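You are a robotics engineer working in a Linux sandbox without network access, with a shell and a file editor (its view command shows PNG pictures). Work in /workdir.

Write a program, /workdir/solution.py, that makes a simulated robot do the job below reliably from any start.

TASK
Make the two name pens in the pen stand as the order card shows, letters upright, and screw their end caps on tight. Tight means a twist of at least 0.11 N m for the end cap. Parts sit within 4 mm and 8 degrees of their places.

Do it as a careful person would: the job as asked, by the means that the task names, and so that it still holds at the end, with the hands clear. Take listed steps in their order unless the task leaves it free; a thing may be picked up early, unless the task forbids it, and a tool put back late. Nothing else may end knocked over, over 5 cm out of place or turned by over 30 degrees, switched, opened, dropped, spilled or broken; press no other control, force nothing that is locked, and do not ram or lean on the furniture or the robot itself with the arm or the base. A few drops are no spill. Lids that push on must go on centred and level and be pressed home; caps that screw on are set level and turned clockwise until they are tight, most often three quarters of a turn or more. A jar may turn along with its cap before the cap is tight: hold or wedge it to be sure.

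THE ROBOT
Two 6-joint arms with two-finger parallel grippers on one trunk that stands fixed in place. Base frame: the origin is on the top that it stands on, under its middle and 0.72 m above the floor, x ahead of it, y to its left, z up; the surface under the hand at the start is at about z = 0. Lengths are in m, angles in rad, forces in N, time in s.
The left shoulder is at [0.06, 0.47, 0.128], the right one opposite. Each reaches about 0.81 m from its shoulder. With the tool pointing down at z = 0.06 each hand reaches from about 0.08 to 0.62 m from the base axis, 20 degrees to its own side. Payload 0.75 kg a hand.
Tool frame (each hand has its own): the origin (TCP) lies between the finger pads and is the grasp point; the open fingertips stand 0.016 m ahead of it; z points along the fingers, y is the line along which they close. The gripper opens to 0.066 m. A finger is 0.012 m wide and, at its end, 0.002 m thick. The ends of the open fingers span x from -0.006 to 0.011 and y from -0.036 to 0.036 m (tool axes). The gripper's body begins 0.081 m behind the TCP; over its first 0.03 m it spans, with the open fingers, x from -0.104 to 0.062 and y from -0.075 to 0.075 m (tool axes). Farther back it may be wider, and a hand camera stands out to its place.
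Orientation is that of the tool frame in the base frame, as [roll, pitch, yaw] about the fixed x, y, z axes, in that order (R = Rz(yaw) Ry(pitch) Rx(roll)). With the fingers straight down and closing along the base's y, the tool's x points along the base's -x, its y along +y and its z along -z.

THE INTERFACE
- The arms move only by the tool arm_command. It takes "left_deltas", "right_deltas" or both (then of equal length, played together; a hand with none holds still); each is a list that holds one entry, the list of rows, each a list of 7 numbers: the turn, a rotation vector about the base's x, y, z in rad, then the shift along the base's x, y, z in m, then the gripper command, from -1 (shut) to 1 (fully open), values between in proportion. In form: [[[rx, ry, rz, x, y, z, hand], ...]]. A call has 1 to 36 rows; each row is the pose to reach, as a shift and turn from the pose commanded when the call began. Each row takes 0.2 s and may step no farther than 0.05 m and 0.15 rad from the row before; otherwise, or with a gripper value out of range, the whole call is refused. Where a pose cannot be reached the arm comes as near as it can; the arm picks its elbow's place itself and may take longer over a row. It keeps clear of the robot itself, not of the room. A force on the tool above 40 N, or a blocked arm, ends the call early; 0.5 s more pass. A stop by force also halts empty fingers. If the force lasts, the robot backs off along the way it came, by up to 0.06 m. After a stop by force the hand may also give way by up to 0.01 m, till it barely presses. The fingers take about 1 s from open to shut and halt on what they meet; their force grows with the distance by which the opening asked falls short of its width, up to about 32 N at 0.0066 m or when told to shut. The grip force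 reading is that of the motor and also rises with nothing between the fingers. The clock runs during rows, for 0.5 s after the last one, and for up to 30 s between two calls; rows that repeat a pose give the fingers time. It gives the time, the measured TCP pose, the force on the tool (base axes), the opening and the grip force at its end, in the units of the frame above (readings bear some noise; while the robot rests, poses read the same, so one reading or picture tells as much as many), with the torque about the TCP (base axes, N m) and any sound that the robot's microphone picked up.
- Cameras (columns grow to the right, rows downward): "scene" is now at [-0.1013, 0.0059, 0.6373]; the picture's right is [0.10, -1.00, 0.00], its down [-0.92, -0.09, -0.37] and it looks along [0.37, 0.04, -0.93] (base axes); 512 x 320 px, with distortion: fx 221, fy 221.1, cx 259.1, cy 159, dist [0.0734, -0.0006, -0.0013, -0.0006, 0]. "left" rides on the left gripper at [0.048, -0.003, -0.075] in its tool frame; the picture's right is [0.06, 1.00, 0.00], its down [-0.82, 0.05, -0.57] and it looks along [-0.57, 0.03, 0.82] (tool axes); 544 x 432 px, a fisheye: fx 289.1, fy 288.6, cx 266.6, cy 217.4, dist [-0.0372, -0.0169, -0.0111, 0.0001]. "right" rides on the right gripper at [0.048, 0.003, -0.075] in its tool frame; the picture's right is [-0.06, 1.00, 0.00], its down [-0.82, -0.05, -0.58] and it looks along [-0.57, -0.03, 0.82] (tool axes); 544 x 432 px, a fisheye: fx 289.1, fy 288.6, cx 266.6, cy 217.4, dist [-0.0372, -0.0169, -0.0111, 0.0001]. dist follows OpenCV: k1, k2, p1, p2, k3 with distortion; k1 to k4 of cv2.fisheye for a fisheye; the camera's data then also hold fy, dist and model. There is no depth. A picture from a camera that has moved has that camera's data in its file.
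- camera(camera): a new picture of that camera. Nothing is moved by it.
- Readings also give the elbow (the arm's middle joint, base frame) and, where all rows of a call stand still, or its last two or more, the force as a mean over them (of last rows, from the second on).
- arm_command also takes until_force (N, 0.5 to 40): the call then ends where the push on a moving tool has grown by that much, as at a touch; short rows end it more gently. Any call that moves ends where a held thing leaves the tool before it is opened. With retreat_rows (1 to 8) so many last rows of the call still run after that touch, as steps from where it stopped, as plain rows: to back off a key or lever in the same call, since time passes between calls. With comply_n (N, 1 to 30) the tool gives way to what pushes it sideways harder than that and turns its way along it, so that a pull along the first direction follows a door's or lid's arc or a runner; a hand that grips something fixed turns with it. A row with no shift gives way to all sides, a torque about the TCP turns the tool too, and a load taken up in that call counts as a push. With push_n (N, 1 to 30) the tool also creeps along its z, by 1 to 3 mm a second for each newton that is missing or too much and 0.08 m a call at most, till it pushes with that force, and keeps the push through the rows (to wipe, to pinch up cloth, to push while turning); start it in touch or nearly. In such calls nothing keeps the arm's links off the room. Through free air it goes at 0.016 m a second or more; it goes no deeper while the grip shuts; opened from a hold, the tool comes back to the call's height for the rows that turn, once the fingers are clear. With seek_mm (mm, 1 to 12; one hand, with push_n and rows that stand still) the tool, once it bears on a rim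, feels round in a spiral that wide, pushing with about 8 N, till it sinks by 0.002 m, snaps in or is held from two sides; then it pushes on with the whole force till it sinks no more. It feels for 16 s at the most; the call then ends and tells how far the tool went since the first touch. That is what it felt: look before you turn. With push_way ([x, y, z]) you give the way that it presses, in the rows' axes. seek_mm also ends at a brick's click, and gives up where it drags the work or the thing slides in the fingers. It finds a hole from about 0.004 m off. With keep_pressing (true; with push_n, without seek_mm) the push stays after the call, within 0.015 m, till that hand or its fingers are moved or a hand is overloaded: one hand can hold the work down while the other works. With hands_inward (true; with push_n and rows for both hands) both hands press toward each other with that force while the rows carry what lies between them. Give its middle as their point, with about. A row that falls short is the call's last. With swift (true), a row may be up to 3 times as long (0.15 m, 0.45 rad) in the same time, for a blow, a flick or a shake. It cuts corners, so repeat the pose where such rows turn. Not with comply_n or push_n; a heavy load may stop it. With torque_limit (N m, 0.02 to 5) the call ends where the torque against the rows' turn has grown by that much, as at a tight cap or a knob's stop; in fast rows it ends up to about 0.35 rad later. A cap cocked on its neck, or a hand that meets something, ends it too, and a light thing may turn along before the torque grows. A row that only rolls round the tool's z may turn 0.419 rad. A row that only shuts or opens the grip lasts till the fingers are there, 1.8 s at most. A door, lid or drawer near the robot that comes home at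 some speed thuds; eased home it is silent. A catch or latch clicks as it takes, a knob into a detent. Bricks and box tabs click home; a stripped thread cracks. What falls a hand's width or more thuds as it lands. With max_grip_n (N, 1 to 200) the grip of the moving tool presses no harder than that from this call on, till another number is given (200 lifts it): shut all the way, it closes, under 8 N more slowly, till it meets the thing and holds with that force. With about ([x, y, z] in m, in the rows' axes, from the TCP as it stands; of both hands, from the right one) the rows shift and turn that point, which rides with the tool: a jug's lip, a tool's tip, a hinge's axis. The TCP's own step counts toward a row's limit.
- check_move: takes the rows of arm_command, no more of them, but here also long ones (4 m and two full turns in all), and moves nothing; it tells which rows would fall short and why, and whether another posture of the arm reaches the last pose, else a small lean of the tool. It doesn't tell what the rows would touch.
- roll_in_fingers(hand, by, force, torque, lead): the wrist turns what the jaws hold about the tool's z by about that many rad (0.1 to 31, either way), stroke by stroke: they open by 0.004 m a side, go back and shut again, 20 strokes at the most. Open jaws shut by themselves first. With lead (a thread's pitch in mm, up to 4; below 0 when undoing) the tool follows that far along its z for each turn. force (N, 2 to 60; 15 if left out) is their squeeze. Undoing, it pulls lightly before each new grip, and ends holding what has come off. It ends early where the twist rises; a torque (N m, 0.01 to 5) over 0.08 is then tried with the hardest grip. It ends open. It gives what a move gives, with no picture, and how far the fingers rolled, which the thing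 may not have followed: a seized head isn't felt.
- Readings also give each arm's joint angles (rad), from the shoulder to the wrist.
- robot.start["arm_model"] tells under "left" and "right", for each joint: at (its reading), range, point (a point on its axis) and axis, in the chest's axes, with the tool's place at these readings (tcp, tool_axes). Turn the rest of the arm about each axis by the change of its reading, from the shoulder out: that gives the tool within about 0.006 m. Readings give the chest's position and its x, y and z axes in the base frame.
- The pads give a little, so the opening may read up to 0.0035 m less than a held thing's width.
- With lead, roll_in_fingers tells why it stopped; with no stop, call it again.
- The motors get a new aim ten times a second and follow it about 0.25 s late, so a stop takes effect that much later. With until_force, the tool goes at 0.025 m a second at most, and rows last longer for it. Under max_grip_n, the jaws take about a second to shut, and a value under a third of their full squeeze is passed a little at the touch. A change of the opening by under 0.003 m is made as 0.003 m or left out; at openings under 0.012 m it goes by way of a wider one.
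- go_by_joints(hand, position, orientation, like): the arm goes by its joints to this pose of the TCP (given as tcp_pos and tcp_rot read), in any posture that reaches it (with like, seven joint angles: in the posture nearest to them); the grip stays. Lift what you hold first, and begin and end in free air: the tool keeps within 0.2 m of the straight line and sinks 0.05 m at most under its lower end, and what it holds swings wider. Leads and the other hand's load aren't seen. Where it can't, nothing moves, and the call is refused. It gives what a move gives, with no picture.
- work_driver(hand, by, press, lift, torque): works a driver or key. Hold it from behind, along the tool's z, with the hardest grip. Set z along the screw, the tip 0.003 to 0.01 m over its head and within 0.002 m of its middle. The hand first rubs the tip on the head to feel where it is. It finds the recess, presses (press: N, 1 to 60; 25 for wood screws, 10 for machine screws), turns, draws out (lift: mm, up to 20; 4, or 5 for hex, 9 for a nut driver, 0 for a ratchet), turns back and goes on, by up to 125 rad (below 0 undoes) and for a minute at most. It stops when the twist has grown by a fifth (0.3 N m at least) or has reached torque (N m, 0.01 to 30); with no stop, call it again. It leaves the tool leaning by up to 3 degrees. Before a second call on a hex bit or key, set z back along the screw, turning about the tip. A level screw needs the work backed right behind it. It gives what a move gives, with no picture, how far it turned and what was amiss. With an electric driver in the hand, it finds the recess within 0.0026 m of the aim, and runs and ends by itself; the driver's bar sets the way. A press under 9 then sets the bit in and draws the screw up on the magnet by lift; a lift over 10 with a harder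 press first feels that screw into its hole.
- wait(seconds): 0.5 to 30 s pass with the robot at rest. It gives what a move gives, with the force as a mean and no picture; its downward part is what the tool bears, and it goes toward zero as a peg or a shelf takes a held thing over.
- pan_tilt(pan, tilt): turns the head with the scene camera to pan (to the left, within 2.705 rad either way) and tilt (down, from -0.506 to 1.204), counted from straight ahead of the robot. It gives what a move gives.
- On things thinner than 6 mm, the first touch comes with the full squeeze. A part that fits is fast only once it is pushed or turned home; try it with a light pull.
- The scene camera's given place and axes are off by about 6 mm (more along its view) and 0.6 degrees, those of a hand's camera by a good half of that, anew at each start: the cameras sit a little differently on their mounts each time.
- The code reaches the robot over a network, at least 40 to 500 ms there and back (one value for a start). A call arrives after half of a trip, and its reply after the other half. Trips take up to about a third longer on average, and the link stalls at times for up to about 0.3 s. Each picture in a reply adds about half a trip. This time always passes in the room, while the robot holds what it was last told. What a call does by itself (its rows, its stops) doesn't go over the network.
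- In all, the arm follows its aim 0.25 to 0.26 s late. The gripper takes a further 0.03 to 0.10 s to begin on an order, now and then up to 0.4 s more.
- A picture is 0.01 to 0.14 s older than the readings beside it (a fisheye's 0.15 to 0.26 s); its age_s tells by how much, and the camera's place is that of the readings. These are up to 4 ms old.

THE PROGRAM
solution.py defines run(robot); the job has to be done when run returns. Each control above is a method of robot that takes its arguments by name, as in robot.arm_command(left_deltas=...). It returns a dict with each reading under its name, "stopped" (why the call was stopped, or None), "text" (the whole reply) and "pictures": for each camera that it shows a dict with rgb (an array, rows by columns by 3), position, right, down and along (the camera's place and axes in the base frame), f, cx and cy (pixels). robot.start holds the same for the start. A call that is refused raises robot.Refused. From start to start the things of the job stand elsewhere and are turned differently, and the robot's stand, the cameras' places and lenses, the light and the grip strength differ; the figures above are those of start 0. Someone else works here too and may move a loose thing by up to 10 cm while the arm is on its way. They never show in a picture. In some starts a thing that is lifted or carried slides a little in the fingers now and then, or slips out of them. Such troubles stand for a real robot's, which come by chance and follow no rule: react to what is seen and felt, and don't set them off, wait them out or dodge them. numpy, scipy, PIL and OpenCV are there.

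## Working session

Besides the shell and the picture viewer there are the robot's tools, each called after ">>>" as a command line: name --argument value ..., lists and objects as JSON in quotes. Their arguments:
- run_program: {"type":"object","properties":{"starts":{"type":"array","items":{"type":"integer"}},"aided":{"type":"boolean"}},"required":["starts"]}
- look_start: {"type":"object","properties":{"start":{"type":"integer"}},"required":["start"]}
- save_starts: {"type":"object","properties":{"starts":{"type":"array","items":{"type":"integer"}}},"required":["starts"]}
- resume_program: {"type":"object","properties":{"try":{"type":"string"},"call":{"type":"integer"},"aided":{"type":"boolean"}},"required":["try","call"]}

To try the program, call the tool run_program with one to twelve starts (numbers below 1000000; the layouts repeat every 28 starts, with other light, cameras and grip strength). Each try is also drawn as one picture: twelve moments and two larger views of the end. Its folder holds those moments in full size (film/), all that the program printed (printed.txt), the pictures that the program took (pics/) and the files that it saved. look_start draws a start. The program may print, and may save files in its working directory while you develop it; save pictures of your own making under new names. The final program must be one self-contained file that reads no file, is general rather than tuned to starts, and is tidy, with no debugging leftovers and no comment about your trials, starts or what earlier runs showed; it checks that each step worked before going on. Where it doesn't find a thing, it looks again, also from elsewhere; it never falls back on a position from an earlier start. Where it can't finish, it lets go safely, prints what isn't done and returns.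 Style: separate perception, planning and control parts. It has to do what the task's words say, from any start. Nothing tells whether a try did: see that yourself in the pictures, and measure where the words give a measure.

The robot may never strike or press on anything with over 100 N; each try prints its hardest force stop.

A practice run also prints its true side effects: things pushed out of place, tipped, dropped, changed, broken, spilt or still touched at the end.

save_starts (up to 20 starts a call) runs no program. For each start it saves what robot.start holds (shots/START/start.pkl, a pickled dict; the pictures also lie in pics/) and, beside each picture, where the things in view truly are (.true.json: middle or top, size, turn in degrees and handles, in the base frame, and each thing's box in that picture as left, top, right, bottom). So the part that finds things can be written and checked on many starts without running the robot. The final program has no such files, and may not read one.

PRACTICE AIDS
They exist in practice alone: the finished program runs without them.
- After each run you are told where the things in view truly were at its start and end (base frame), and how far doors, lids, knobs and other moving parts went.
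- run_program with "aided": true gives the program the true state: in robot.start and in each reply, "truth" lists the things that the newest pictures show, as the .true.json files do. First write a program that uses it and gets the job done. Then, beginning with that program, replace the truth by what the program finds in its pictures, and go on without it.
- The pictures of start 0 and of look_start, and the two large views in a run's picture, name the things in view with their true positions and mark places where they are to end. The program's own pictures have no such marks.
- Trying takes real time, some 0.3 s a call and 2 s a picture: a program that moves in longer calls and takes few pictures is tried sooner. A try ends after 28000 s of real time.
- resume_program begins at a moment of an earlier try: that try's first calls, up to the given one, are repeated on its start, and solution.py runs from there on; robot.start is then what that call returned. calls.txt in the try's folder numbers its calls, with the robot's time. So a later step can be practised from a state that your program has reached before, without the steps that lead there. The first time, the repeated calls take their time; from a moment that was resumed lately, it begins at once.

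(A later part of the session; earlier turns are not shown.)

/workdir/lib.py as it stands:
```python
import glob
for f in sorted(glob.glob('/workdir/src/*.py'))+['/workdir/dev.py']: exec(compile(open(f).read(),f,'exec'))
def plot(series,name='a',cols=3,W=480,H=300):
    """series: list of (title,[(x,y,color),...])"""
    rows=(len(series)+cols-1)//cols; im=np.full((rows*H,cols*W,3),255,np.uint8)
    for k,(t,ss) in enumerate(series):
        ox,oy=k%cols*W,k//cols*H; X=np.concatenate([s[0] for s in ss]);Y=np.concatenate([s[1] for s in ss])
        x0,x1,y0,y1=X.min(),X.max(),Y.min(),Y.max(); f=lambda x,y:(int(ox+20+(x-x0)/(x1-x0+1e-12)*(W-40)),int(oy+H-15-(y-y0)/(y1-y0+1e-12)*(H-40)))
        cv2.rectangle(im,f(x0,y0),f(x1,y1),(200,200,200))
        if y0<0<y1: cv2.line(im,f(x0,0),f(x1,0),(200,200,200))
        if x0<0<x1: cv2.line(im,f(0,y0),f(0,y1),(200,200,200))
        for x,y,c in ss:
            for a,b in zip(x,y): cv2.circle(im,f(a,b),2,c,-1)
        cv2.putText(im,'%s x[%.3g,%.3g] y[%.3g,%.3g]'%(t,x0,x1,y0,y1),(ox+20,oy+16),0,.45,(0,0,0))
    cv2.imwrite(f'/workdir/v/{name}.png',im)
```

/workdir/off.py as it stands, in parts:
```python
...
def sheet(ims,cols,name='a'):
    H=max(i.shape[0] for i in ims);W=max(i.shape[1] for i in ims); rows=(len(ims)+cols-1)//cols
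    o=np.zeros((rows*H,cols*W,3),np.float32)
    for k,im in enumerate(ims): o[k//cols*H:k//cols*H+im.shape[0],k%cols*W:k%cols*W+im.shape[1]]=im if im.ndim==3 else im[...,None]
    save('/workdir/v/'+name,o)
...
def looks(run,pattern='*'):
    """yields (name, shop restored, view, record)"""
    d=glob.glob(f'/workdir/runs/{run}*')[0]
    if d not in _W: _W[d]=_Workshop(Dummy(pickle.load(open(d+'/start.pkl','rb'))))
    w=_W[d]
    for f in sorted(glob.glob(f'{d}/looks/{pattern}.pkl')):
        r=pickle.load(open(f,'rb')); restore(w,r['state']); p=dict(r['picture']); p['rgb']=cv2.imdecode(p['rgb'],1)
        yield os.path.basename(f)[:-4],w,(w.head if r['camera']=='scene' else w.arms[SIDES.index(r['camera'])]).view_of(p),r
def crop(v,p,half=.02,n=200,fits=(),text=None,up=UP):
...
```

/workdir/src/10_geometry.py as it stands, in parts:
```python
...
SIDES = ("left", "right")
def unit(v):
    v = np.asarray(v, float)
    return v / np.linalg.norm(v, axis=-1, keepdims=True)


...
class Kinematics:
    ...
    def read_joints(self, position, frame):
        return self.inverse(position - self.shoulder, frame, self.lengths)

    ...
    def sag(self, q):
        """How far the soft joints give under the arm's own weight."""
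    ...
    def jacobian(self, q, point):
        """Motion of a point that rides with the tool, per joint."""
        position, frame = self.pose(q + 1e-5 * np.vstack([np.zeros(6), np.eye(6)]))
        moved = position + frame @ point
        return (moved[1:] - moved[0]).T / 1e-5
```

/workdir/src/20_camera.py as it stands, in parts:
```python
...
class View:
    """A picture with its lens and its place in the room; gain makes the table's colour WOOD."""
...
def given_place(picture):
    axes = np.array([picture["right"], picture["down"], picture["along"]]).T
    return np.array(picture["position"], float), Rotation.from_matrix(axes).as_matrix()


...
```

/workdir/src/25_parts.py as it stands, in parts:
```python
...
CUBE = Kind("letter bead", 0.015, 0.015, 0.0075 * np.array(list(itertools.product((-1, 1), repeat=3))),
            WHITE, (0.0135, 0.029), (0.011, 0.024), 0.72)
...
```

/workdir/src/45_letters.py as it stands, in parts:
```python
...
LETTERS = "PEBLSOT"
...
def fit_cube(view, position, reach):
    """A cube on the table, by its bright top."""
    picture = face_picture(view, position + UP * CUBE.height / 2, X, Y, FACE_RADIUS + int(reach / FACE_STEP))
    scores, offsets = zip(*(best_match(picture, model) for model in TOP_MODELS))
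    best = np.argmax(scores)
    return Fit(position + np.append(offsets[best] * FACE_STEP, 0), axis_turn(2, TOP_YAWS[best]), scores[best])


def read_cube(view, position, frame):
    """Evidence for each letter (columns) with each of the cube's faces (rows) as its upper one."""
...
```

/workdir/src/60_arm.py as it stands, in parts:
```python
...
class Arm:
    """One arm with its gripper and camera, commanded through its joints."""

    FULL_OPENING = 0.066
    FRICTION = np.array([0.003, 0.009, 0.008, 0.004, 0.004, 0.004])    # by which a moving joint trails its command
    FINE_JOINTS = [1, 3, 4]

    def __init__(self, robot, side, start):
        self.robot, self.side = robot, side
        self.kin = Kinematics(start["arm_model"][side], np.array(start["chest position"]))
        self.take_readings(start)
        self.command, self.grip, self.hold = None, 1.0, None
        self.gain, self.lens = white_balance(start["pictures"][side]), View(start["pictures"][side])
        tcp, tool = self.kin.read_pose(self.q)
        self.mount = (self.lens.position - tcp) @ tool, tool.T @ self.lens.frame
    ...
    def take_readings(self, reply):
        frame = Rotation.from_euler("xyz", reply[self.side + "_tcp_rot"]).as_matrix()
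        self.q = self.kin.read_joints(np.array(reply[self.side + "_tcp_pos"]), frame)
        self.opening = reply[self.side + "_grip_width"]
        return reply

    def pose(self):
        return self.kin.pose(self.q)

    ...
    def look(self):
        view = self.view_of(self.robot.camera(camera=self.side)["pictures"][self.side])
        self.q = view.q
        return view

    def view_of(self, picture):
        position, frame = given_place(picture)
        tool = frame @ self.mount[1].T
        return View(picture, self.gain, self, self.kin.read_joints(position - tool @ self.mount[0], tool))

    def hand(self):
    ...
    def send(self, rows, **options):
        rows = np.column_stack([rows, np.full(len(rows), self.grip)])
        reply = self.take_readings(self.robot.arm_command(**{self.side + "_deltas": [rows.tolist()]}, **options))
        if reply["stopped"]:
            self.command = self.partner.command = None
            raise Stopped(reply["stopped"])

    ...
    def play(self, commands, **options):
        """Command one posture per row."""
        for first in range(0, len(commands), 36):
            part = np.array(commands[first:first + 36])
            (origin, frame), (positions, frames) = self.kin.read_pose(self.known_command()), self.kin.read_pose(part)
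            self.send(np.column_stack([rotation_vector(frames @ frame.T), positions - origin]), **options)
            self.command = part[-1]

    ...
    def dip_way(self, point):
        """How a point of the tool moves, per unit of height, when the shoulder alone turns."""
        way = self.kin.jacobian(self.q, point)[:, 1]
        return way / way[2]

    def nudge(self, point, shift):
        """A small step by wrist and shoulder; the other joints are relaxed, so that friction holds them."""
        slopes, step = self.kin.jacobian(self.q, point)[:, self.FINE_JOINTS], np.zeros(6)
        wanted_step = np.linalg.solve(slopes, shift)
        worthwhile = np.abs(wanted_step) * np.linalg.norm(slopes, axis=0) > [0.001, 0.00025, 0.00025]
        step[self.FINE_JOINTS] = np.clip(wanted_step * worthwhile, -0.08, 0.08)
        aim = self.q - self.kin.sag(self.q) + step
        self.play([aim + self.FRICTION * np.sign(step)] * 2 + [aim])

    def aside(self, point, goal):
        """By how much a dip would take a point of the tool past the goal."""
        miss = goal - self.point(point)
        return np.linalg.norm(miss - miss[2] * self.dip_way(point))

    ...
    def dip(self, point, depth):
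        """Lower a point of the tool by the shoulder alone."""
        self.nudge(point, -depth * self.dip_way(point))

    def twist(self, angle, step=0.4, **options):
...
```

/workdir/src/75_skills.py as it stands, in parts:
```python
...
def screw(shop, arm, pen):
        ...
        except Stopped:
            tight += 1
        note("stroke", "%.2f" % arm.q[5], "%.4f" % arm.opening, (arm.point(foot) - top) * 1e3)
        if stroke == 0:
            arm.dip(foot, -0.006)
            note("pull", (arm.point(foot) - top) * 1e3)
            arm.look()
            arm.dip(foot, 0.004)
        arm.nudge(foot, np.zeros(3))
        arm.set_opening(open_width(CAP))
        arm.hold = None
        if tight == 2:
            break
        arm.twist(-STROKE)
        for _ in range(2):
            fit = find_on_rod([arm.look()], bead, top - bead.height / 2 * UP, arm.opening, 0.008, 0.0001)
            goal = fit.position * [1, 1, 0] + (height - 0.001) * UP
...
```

```bash
cd /workdir && python3 - <<'E'
p='src/60_arm.py'; s=open(p).read()
s=s.replace('''        view = self.view_of(self.robot.camera(camera=self.side)["pictures"][self.side])
        self.q = view.q
        return view

    def view_of(self, picture):
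        position, frame = given_place(picture)
        tool = frame @ self.mount[1].T
        return View(picture, self.gain, self, self.kin.read_joints(position - tool @ self.mount[0], tool))
''','''        return View(self.robot.camera(camera=self.side)["pictures"][self.side], self.gain, self, self.q)
''')
s=s.replace('''        reply = self.take_readings(self.robot.arm_command(**{self.side + "_deltas": [rows.tolist()]}, **options))
''','''        reply = self.robot.arm_command(**{self.side + "_deltas": [rows.tolist()]}, **options)
        self.take_readings(reply)
        self.partner.take_readings(reply)
''').replace('''        self.opening = reply[self.side + "_grip_width"]
        return reply
''','''        self.opening = reply[self.side + "_grip_width"]
''').replace("    FINE_JOINTS = [1, 3, 4]\n","")
a=s.index('    def nudge('); b=s.index('    def aside(')
s=s[:a]+'''    def step(self, step):
        """A small step of some joints; the others are relaxed, so that friction holds them."""
        aim, kick = self.q - self.kin.sag(self.q) + step, self.FRICTION * np.sign(step)
        self.play([aim + kick - step / 2] * (np.abs(step).max() > 0.03) + [aim + kick] * 2 + [aim])

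    def nudge(self, point, shift):
        """Move a point of the tool a little, by the wrist and by the shoulder or else the elbow."""
        slopes = self.kin.jacobian(self.q, point)
        joints = [1, 3, 4] if abs(np.linalg.det(unit(slopes.T)[[1, 3, 4]])) > 0.4 else [2, 3, 4]
        step = np.zeros(6)
        step[joints] = np.linalg.solve(slopes[:, joints], shift)
        step *= np.abs(step) * np.linalg.norm(slopes, axis=0) > np.repeat([0.001, 0.00025], 3)
        self.step(step / max(1.0, np.abs(step).max() / 0.05))

'''+s[b:]
s=s.replace('''        self.nudge(point, -depth * self.dip_way(point))
''','''        self.step(np.eye(6)[1] * np.clip(-depth / self.kin.jacobian(self.q, point)[2, 1], -0.08, 0.08))
''')
open(p,'w').write(s)
p='off.py'; s=open(p).read()
s=s.replace("""yield os.path.basename(f)[:-4],w,(w.head if r['camera']=='scene' else w.arms[SIDES.index(r['camera'])]).view_of(p),r""","""a=None if r['camera']=='scene' else w.arms[SIDES.index(r['camera'])]
        yield os.path.basename(f)[:-4],w,View(p,a.gain,a,a.q) if a else w.head.view_of(p),r""")
open(p,'w').write(s)
E
sed -i 's/arm.nudge(foot, np.zeros(3))/arm.step(np.zeros(6))/' src/75_skills.py
cat > t.py <<'E'
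from off import *
ims=[]
for run in ('040_start2','040_start7'):
  for n,w,v,r in looks(run,'*inspect*'):
    P=min(w.bench.parts,key=lambda p:np.linalg.norm((p.position-v.arm.pose()[0])[:2]))
    if P.kind is not CUBE: continue
    f=fit_cube(v,P.position,.005); e=read_cube(v,f.position,f.frame); g=[fit_cube(v,P.position+d,.008) for d in (.022*X,-.022*X,.022*Y,-.022*Y)]
    if int(n[:4]) in (97,101,154,158,210,214,240,261,263,280,275,213,273,299,301): ims.append(crop(v,f.position,.02,200,[(CUBE.shape,f)],n[:4]+' %.2f %s %.1f %.1f'%(f.score,LETTERS[e[2].argmax()],e[2].max(),np.delete(e,2,0).max())))
    print(n[:4],'%.2f %.1f'%(f.score,e[2].max()),'empty %.2f %.1f'%(max(x.score for x in g),max(read_cube(v,x.position,x.frame)[2].max() for x in g)),end=' | ')
sheet(ims,7)
E
python3 t.py
```

```text
0094 0.90 3.5 empty 0.53 0.0 | 0096 0.86 3.1 empty 0.49 0.2 | 0100 0.88 3.4 empty 0.33 0.1 | 0123 0.92 4.6 empty 0.31 0.0 | 0125 0.86 4.8 empty 0.29 0.2 | 0129 0.86 4.2 empty 0.34 0.3 | 0152 0.87 4.0 empty 0.46 0.0 | 0154 0.78 3.7 empty 0.43 0.3 | 0158 0.71 3.1 empty 0.40 0.1 | 0167 0.85 3.8 empty 0.47 0.1 | 0169 0.77 3.7 empty 0.45 0.3 | 0173 0.71 3.3 empty 0.41 0.1 | 0182 0.85 3.5 empty 0.45 0.1 | 0184 0.76 2.9 empty 0.44 0.2 | 0188 0.72 3.0 empty 0.40 0.1 | 0208 0.85 3.8 empty 0.42 0.1 | 0210 0.77 3.8 empty 0.36 0.3 | 0214 0.75 3.1 empty 0.38 0.3 | 0234 0.87 3.9 empty 0.38 0.0 | 0236 0.84 4.1 empty 0.44 0.1 | 0240 0.80 3.5 empty 0.48 0.1 | 0261 0.78 3.4 empty 0.49 0.3 | 0263 0.71 3.5 empty 0.40 0.1 | 0273 0.77 3.7 empty 0.50 0.0 | 0275 0.73 3.5 empty 0.40 0.2 | 0280 0.72 3.2 empty 0.40 0.1 | 0290 0.77 3.5 empty 0.49 0.0 | 0292 0.71 3.3 empty 0.39 0.1 | 0302 0.75 3.6 empty 0.40 0.0 | 0304 0.73 3.4 empty 0.42 0.1 | 0309 0.72 3.2 empty 0.41 0.1 | 0207 0.82 3.9 empty 0.55 0.0 |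 0209 0.73 3.7 empty 0.46 0.2 | 0213 0.79 3.5 empty 0.39 0.2 | 0241 0.88 4.4 empty 0.40 0.3 | 0243 0.81 4.3 empty 0.42 0.1 | 0247 0.81 4.1 empty 0.34 0.1 | 0266 0.93 4.0 empty 0.51 0.0 | 0268 0.89 3.5 empty 0.49 0.1 | 0273 0.90 3.8 empty 0.42 0.3 | 0296 0.96 3.1 empty 0.44 0.0 | 0298 0.96 3.2 empty 0.45 0.1 | 
```

View /workdir/v/a.png

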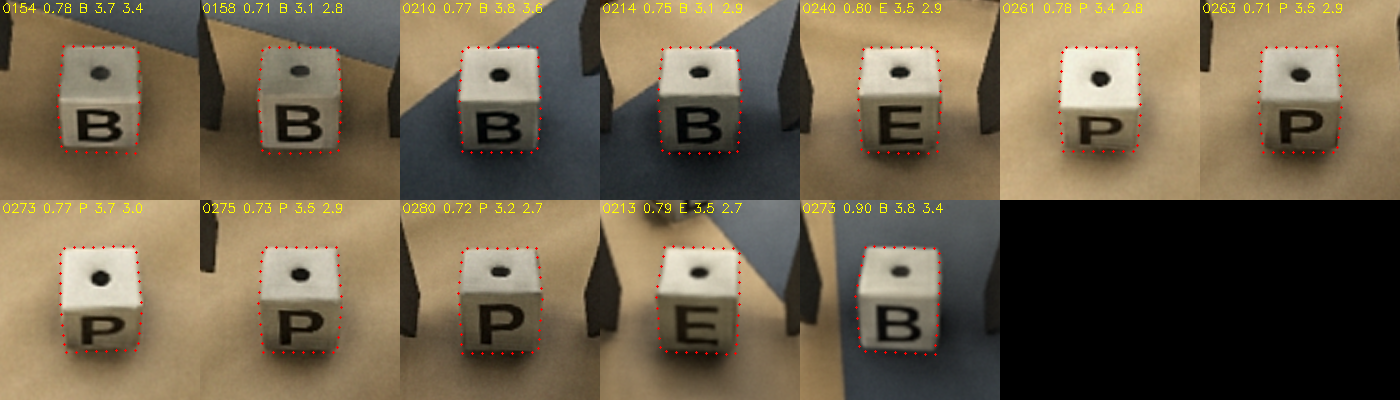

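```bash
cd /workdir && ls && ls src && wc -l src/* && cat mk.sh
```

```text
E2.pkl
T2.pkl
__pycache__
base0.py
cal0.py
dev.py
exp
exp0.py
exp1.py
faces.pkl
geo0.py
lib.py
mk.sh
mont.py
off.py
old
pics
runs
shots
solution.py
src
start0
t.py
t_cal.py
t_col.py
t_fin.py
t_fix.py
t_lag.py
t_let.py
t_let2.py
t_map.py
t_mod.py
t_plan.py
t_room.py
t_spots.py
t_tip.py
t_tone.py
t_top.py
t_top2.py
v
10_geometry.py
20_camera.py
25_parts.py
30_outline.py
35_room.py
45_letters.py
48_bench.py
48_closeups.py
49_calibration.py
50_space.py
55_moves.py
60_arm.py
70_workshop.py
75_skills.py
80_job.py
  162 src/10_geometry.py
  105 src/20_camera.py
  123 src/25_parts.py
   90 src/30_outline.py
   48 src/35_room.py
   93 src/45_letters.py
  180 src/48_bench.py
   74 src/48_closeups.py
  111 src/49_calibration.py
  194 src/50_space.py
  205 src/55_moves.py
  192 src/60_arm.py
   84 src/70_workshop.py
  293 src/75_skills.py
   72 src/80_job.py
 2026 total
#!/bin/bash
# usage: mk.sh ['python line']  -> solution.py (development build)
(cat src/*.py dev.py; echo "$1") > solution.py; python3 -m py_compile solution.py; python3 -m pyflakes solution.py 2>/dev/null | grep -i undefined
```

```bash
cd /workdir && cat src/75_skills.py src/80_job.py
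```

```text
# ---- Taking parts from the table and setting them down


class Lost(Trouble):
    """A part is not where it was believed to be."""

    def __init__(self, kind, place):
        super().__init__(f"the {kind.name} is not where it was")
        self.kind, self.place = kind, place


GRIP_WIDTHS = {CUBE: (0.0125, 0.016), PINK: (0.0145, 0.019), YELLOW: (0.0225, 0.027), CAP: (0.0115, 0.0145),
               TEAL: (0.008, 0.013), PURPLE: (0.008, 0.013)}


def grips_well(arm, kind):
    low, high = GRIP_WIDTHS[kind]
    return low < arm.opening < high


def inspect(shop, arm, part, reach):
    """Settle a part's pose, and read it, in a new picture. Gives the angle by which it lies otherwise than believed."""
    view = arm.look()
    fit = locate(view, part, reach)
    note("inspect", part.kind.name, "%.2f" % fit.score, (fit.position - part.position) * 1e3)
    if fit.score < part.kind.least_score:
        shop.bench.parts.remove(part)
        raise Lost(part.kind, part.position)
    turned = rotation_vector(fit.frame @ part.frame.T)[2]
    turned = wrap(turned, np.pi / 2) if part.kind is CUBE else turned
    part.position, part.frame = fit.position, axis_turn(2, turned) @ part.frame
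    if part.kind is CUBE:
        part.letters = part.letters + read_cube(view, part.position, part.frame)[2]
    return turned


def pick(shop, arm, part, tool, item):
    """Take a part from the table with the tool in about this frame."""
    shop.park(arm.partner)
    arm.ask_opening(open_width(part.kind))
    hold = hold_for(part, tool)
    shop.enter(arm, part.position - tool @ hold.point + HOVER * UP, tool)
    tool = axis_turn(2, inspect(shop, arm, part, 0.008)) @ tool
    arm.glide(part.position - tool @ hold.point + 0.018 * UP, tool)
    tool = axis_turn(2, inspect(shop, arm, part, 0.004)) @ tool
    if part not in shop.bench.offers(item):
        raise Trouble(f"this bead is no {item}")
    arm.glide(part.position - tool @ hold.point + 0.007 * UP, tool)
    arm.centre(hold.point, part.position, 0.001, hover=0.006, tries=4)
    arm.dip(hold.point, arm.point(hold.point)[2] - part.position[2])
    arm.centre(hold.point, part.position, 0.0015, tries=3)
    inspect(shop, arm, part, 0.004)
    arm.set_opening(0.0)
    tcp, tool = arm.pose()
    place = (part.position - tcp) @ tool
    note("grip", "%.4f" % arm.opening, (place - hold.point) * 1e3)
    if not grips_well(arm, part.kind):
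        raise Trouble(f"the fingers missed the {part.kind.name}")
    shop.bench.parts.remove(part)
    square = axis_turn(2, wrap(heading(tool[:, 1]) - heading(part.frame[:, 1]), np.pi / 2) * (part.kind is not PINK))
    arm.hold = Hold(part.kind, place * [1, 0, 1], tool.T @ square @ part.frame, part.letters)
    arm.way_out = tcp + HOVER * UP, tool
    arm.leave()
    check_hold(arm, arm.look())


def check_hold(arm, view):
    """See that the part is still in the fingers, and follow it if it has slid."""
    hold = arm.hold
    if not grips_well(arm, hold.kind):
        raise Trouble(f"the {hold.kind.name} has slipped")
    if hold.kind not in PENS:
        fit = find_in_hand(view, hold, arm.opening, 0.003)
        note("hold", "%.2f" % fit.score, (fit.position - hold.point) * 1e3, "%.2f" % (fit.swelling * 1e3))
        if fit.score > 0.4 and np.linalg.norm(fit.position - hold.point) > 0.002:
            hold.point = fit.position


def put_down(shop, arm, stop):
    """Set the held part on the table in this pose."""
    hold = arm.hold
    position, tool = hold.tool_pose(stop.position, stop.frame)
    shop.enter(arm, position + HOVER * UP, tool)
    check_hold(arm, arm.look())
    arm.glide(stop.position - tool @ hold.point + 0.008 * UP, tool)
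    arm.dip(hold.point, arm.point(hold.point)[2] - stop.position[2] + 0.002)
    stop.position[:2], stop.letters = arm.point(hold.point)[:2], hold.letters
    release(arm)
    shop.bench.parts.append(stop)
    arm.leave()


def release(arm):
    """Open gently at first, so that the part is not flicked."""
    arm.set_opening(arm.hold.kind.width + 0.008)
    arm.set_opening(open_width(arm.hold.kind))
    arm.hold = None


# ---- Standing a pen in its hole


def stand_pen(shop, arm, pen):
    hold, hole, witness = arm.hold, shop.bench.holes[pen], arm.partner
    cost, frame = shop.planner(pen).at_pen(arm, hold)
    if not np.isfinite(cost):
        raise Trouble("the pen does not fit over its hole as it is held")
    foot, tool = hold.foot(), hold.tool_pose(hole, frame)[1]
    postures = [arm.kin.joints(hole - tool @ foot + height * UP, tool) for height in (-0.025, 0.01, 0.045)]
    witness.ask_opening(witness.FULL_OPENING)
    q = witness_posture(witness, shop.bench.space([arm.whole_balls(q) for q in postures]), hole, heading(tool[:, 2]), shop.rng)
    if q is None:
        raise Trouble("the other hand finds no view of the hole")
    shop.enter(arm, hole - tool @ foot + 0.045 * UP, tool)
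    shop.travel(witness, q)

    def measure(holes=None):
        views = [arm.look(), witness.look()]
        holes = holes or [refine_hole([view], hole, 0.003 * picture_axes(view, hole)) for view in views]
        error = barrel_error(views, holes, hole, arm.point(foot))
        note("barrel", error and error[0] * 1e3, error and np.degrees(error[1]), (arm.point(foot) - hole) * 1e3)
        if error is None:
            raise Trouble("the barrel is not to be seen over its hole")
        return holes, arm.pose()[1].T @ (hole + error[0] - arm.point(foot)), rotation(error[1]) @ arm.pose()[1]

    for height in (0.026, 0.01):
        arm.glide(hole + height * UP - tool @ foot, tool)
        holes, slip, tool = measure()
        foot = foot + slip
    for attempt in range(8):
        goal = hole + 0.00025 * np.sqrt(attempt) * level(2.4 * attempt)
        for _ in range(3):
            arm.centre(foot, goal, 0.0003, hover=0.0025)
            slip = measure(holes)[1]
            foot = foot + slip - (slip @ tool[2]) * tool[2]
            if arm.aside(foot, goal) < 0.00045:
                break
        arm.dip(foot, 0.01)
        note("dip", (arm.point(foot) - hole) * 1e3)
        if arm.point(foot)[2] < hole[2] - 0.004:
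            break
        arm.dip(foot, -0.003)
    else:
        raise Trouble("the barrel does not go into its hole")
    for depth in (0.015, 0.024):
        arm.glide(goal - depth * UP - tool @ foot, tool, pace=0.12)
    note("in", (arm.point(foot) - hole) * 1e3)
    if arm.point(foot)[2] > hole[2] - 0.014:
        raise Trouble("the barrel sticks in its hole")
    release(arm)
    shop.bench.stacks[pen] = []
    arm.way_out = arm.pose()[0] - 0.045 * unit(tool[:, 2] * [1, 1, 0]) + 0.01 * UP, tool
    arm.leave()


# ---- Threading a bead


def thread(shop, arm, pen, item):
    bench, hold = shop.bench, arm.hold
    cost, frame = shop.planner(pen).at_pen(arm, hold)
    if not np.isfinite(cost):
        raise Trouble("the bead does not fit over its rod as it is held")
    tip, bare = bench.holes[pen] * [1, 1, 0] + ROD_TOP * UP, ROD_TOP - bench.stack_top(pen)
    position, tool = hold.tool_pose(tip + 0.035 * UP, frame)
    shop.reach(arm, position + SIDE_STEP * tool[:, 1], tool)
    arm.way_out = position, tool
    correction = np.zeros(3)
    for attempt in range(8):
        if attempt:
            arm.glide(position, tool)
            arm.glide(position + SIDE_STEP * tool[:, 1], tool, pace=0.5)
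        views = [arm.look()]
        arm.glide(position - SIDE_STEP * tool[:, 1], tool, pace=0.5)
        views.append(arm.look())
        check_hold(arm, views[-1])
        foot = hold.foot()
        tip = find_tip(views, tip, bare).position
        arm.glide(tip + 0.012 * UP - tool @ foot, tool, pace=0.4)
        views.append(arm.look())
        rod = find_tip(views, tip, bare, 0.002)
        note("tip", "%.2f" % rod.score, (tip - bench.holes[pen]) * 1e3, (rod.position - tip) * 1e3)
        tip = rod.position
        arm.centre(foot, tip + correction, 0.0005, hover=0.0035)
        note("over", (arm.point(foot) - tip) * 1e3)
        arm.dip(foot, 0.011)
        height = arm.point(foot)[2] - tip[2]
        note("dip", (arm.point(foot) - tip) * 1e3)
        if height < -0.0045:
            break
        sight = unit(tip - views[-1].position)
        correction = sight * height / sight[2] + 0.0004 * attempt * level(2.4 * attempt)
    else:
        raise Trouble("the bead does not go onto its rod")
    depth = min(bare - 0.004, 0.055)
    low = (tip + bench.holes[pen]) / 2 * [1, 1, 0] + (tip[2] - depth) * UP
    arm.glide(tip + (low - tip) * [depth / 0.055, depth / 0.055, 1] - tool @ foot, tool, pace=0.15)
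    note("low", (arm.point(foot) - tip) * 1e3, depth)
    if arm.point(foot)[2] > tip[2] - 0.6 * depth:
        raise Trouble("the bead sticks on its rod")
    arm.look()
    release(arm)
    bench.stacks[pen].append(item)
    arm.leave()
    arm.look()


# ---- Screwing a cap on

TIGHT = 0.16    # N m, with a margin over what the task asks


def steady(shop, arm, pen, tool):
    """Take hold of a standing pen's barrel."""
    middle = shop.bench.holes[pen] * [1, 1, 0] + (SEATED + PEN_GRIP) * UP
    back = -unit(tool[:, 2] * [1, 1, 0])
    arm.ask_opening(open_width(CAP))
    shop.enter(arm, middle - tool @ STEADY_POINT + 0.04 * back, tool)
    arm.glide(middle - tool @ STEADY_POINT, tool)
    for _ in range(3):
        view = arm.look()
        fit = find_barrel(view, middle - 0.013 * UP)
        miss = (fit.position + 0.013 * fit.frame[:, 2] - arm.point(STEADY_POINT)) @ tool[:, 1]
        note("steady", "%.2f" % fit.score, miss * 1e3, (arm.point(STEADY_POINT) - middle) * 1e3)
        if abs(miss) < 0.0006:
            break
        arm.nudge(STEADY_POINT, miss * tool[:, 1])
    arm.set_opening(0.0)
    if not grips_well(arm, pen):
        raise Trouble("the fingers missed the barrel")


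def screw(shop, arm, pen):
    bench, hold, helper, bead = shop.bench, arm.hold, arm.partner, ORDER[pen][-1]
    cost, frame, helper_tool = shop.planner(pen).for_screwing(arm, hold)
    if not np.isfinite(cost):
        raise Trouble("there is no room to screw the cap on as it is held")
    top = bench.holes[pen] * [1, 1, 0] + bench.stack_top(pen) * UP
    position, tool = hold.tool_pose(top + 0.045 * UP, frame)
    shop.enter(arm, position, tool)
    steady(shop, helper, pen, helper_tool)
    arm.twist(STROKE)
    views = [arm.look()]
    arm.twist(-STROKE)
    views.append(arm.look())
    check_hold(arm, views[-1])
    fit = find_on_rod(views, bead, top - bead.height / 2 * UP, arm.opening, 0.008)
    top, foot = fit.position + bead.height / 2 * UP, hold.foot()
    note("top", "%.2f" % fit.score, (top - bench.holes[pen]) * 1e3)
    tip = top + 0.005 * UP
    arm.glide(tip + 0.01 * UP - tool @ foot, tool)
    arm.centre(foot, tip, 0.0005, hover=0.003)
    arm.look()
    note("over", (arm.point(foot) - top) * 1e3)
    arm.dip(foot, 0.009)
    note("dip", (arm.point(foot) - top) * 1e3)
    arm.look()
    height = arm.point(hold.point)[2]
    tight = 0
    for stroke in range(16):
        try:
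            arm.twist(STROKE, torque_limit=TIGHT)
            tight = 0
        except Stopped:
            tight += 1
        note("stroke", "%.2f" % arm.q[5], "%.4f" % arm.opening, (arm.point(foot) - top) * 1e3)
        if stroke == 0:
            arm.dip(foot, -0.006)
            note("pull", (arm.point(foot) - top) * 1e3)
            arm.look()
            arm.dip(foot, 0.004)
        arm.step(np.zeros(6))
        arm.set_opening(open_width(CAP))
        arm.hold = None
        if tight == 2:
            break
        arm.twist(-STROKE)
        for _ in range(2):
            fit = find_on_rod([arm.look()], bead, top - bead.height / 2 * UP, arm.opening, 0.008, 0.0001)
            goal = fit.position * [1, 1, 0] + (height - 0.001) * UP
            miss = goal - arm.point(hold.point)
            note("regrip", "%.2f" % fit.score, miss * 1e3)
            if np.linalg.norm(miss[:2]) < 0.001 and abs(miss[2]) < 0.0015:
                break
            arm.centre(hold.point, goal, 0.0007, tries=5)
        arm.set_opening(0.0)
    bench.stacks[pen].append(CAP)
    arm.way_out = arm.pose()[0] + 0.04 * UP, arm.pose()[1]
    arm.leave()
    helper.set_opening(open_width(CAP))
    helper.leave()


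# ---- The job


def name_of(item):
    return f"letter bead {item}" if isinstance(item, str) else item.name


def fetch(shop, pen, item):
    """Get a part of this sort into a hand, held so that it can go onto the pen; gives that arm."""
    for _ in range(4):
        if not shop.bench.offers(item):
            shop.search(kind_of(item))
        plans = [(shop.planner(pen, part).plan(shop.rng), part) for part in shop.bench.offers(item)]
        if not plans:
            raise Trouble(f"no {name_of(item)} is to be found")
        plan, part = min(plans, key=lambda entry: entry[0].cost)
        if not np.isfinite(plan.cost):
            raise Trouble(f"no hand can bring the {name_of(item)} to its place")
        note("plan", name_of(item), plan.arm.side, "%.1f" % plan.cost, part.position, plan.stopover and plan.stopover.position)
        pick(shop, plan.arm, part, plan.tool, item)
        if plan.stopover is None:
            return plan.arm
        put_down(shop, plan.arm, plan.stopover)
    raise Trouble(f"the {name_of(item)} does not come within reach")


def recover(shop, pen, trouble):
    """Get both hands free and clear, and look for what has gone missing."""
    lost = trouble if isinstance(trouble, Lost) else None
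    for arm in shop.arms:
        if arm.hold and not grips_well(arm, arm.hold.kind):
            lost, arm.hold = Lost(arm.hold.kind, arm.pose()[0] * [1, 1, 0]), None
        if not arm.hold and arm.grip == -1:
            arm.set_opening(0.04)
        arm.leave()
    for arm in shop.arms:
        if arm.hold:
            shop.park(arm.partner)
            stop = shop.planner(pen).resting_place(arm, arm.hold, shop.rng)[1]
            if stop is None:
                raise Trouble(f"there is no place to put the {arm.hold.kind.name} down")
            put_down(shop, arm, stop)
    if lost:
        shop.search(lost.kind, lost.place)


def add_item(shop, pen, item):
    for _ in range(4):
        try:
            arm = fetch(shop, pen, item)
            if item is pen:
                return stand_pen(shop, arm, pen)
            return screw(shop, arm, pen) if item is CAP else thread(shop, arm, pen, item)
        except Trouble as trouble:
            print(f"{name_of(item)}: {trouble}")
            recover(shop, pen, trouble)
    raise Trouble(f"the {name_of(item)} could not be put in its place")


def steps_left(bench):
    return [(pen, item) for pen in PENS for item in [pen, *ORDER[pen], CAP][len(bench.stacks[pen]) + 1 if pen in bench.stacks else 0:]]


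def run(robot):
    shop = Workshop(robot)
    shop.survey()
    for pen, item in steps_left(shop.bench):
        add_item(shop, pen, item)
    for arm in shop.arms:
        shop.park(arm)
```

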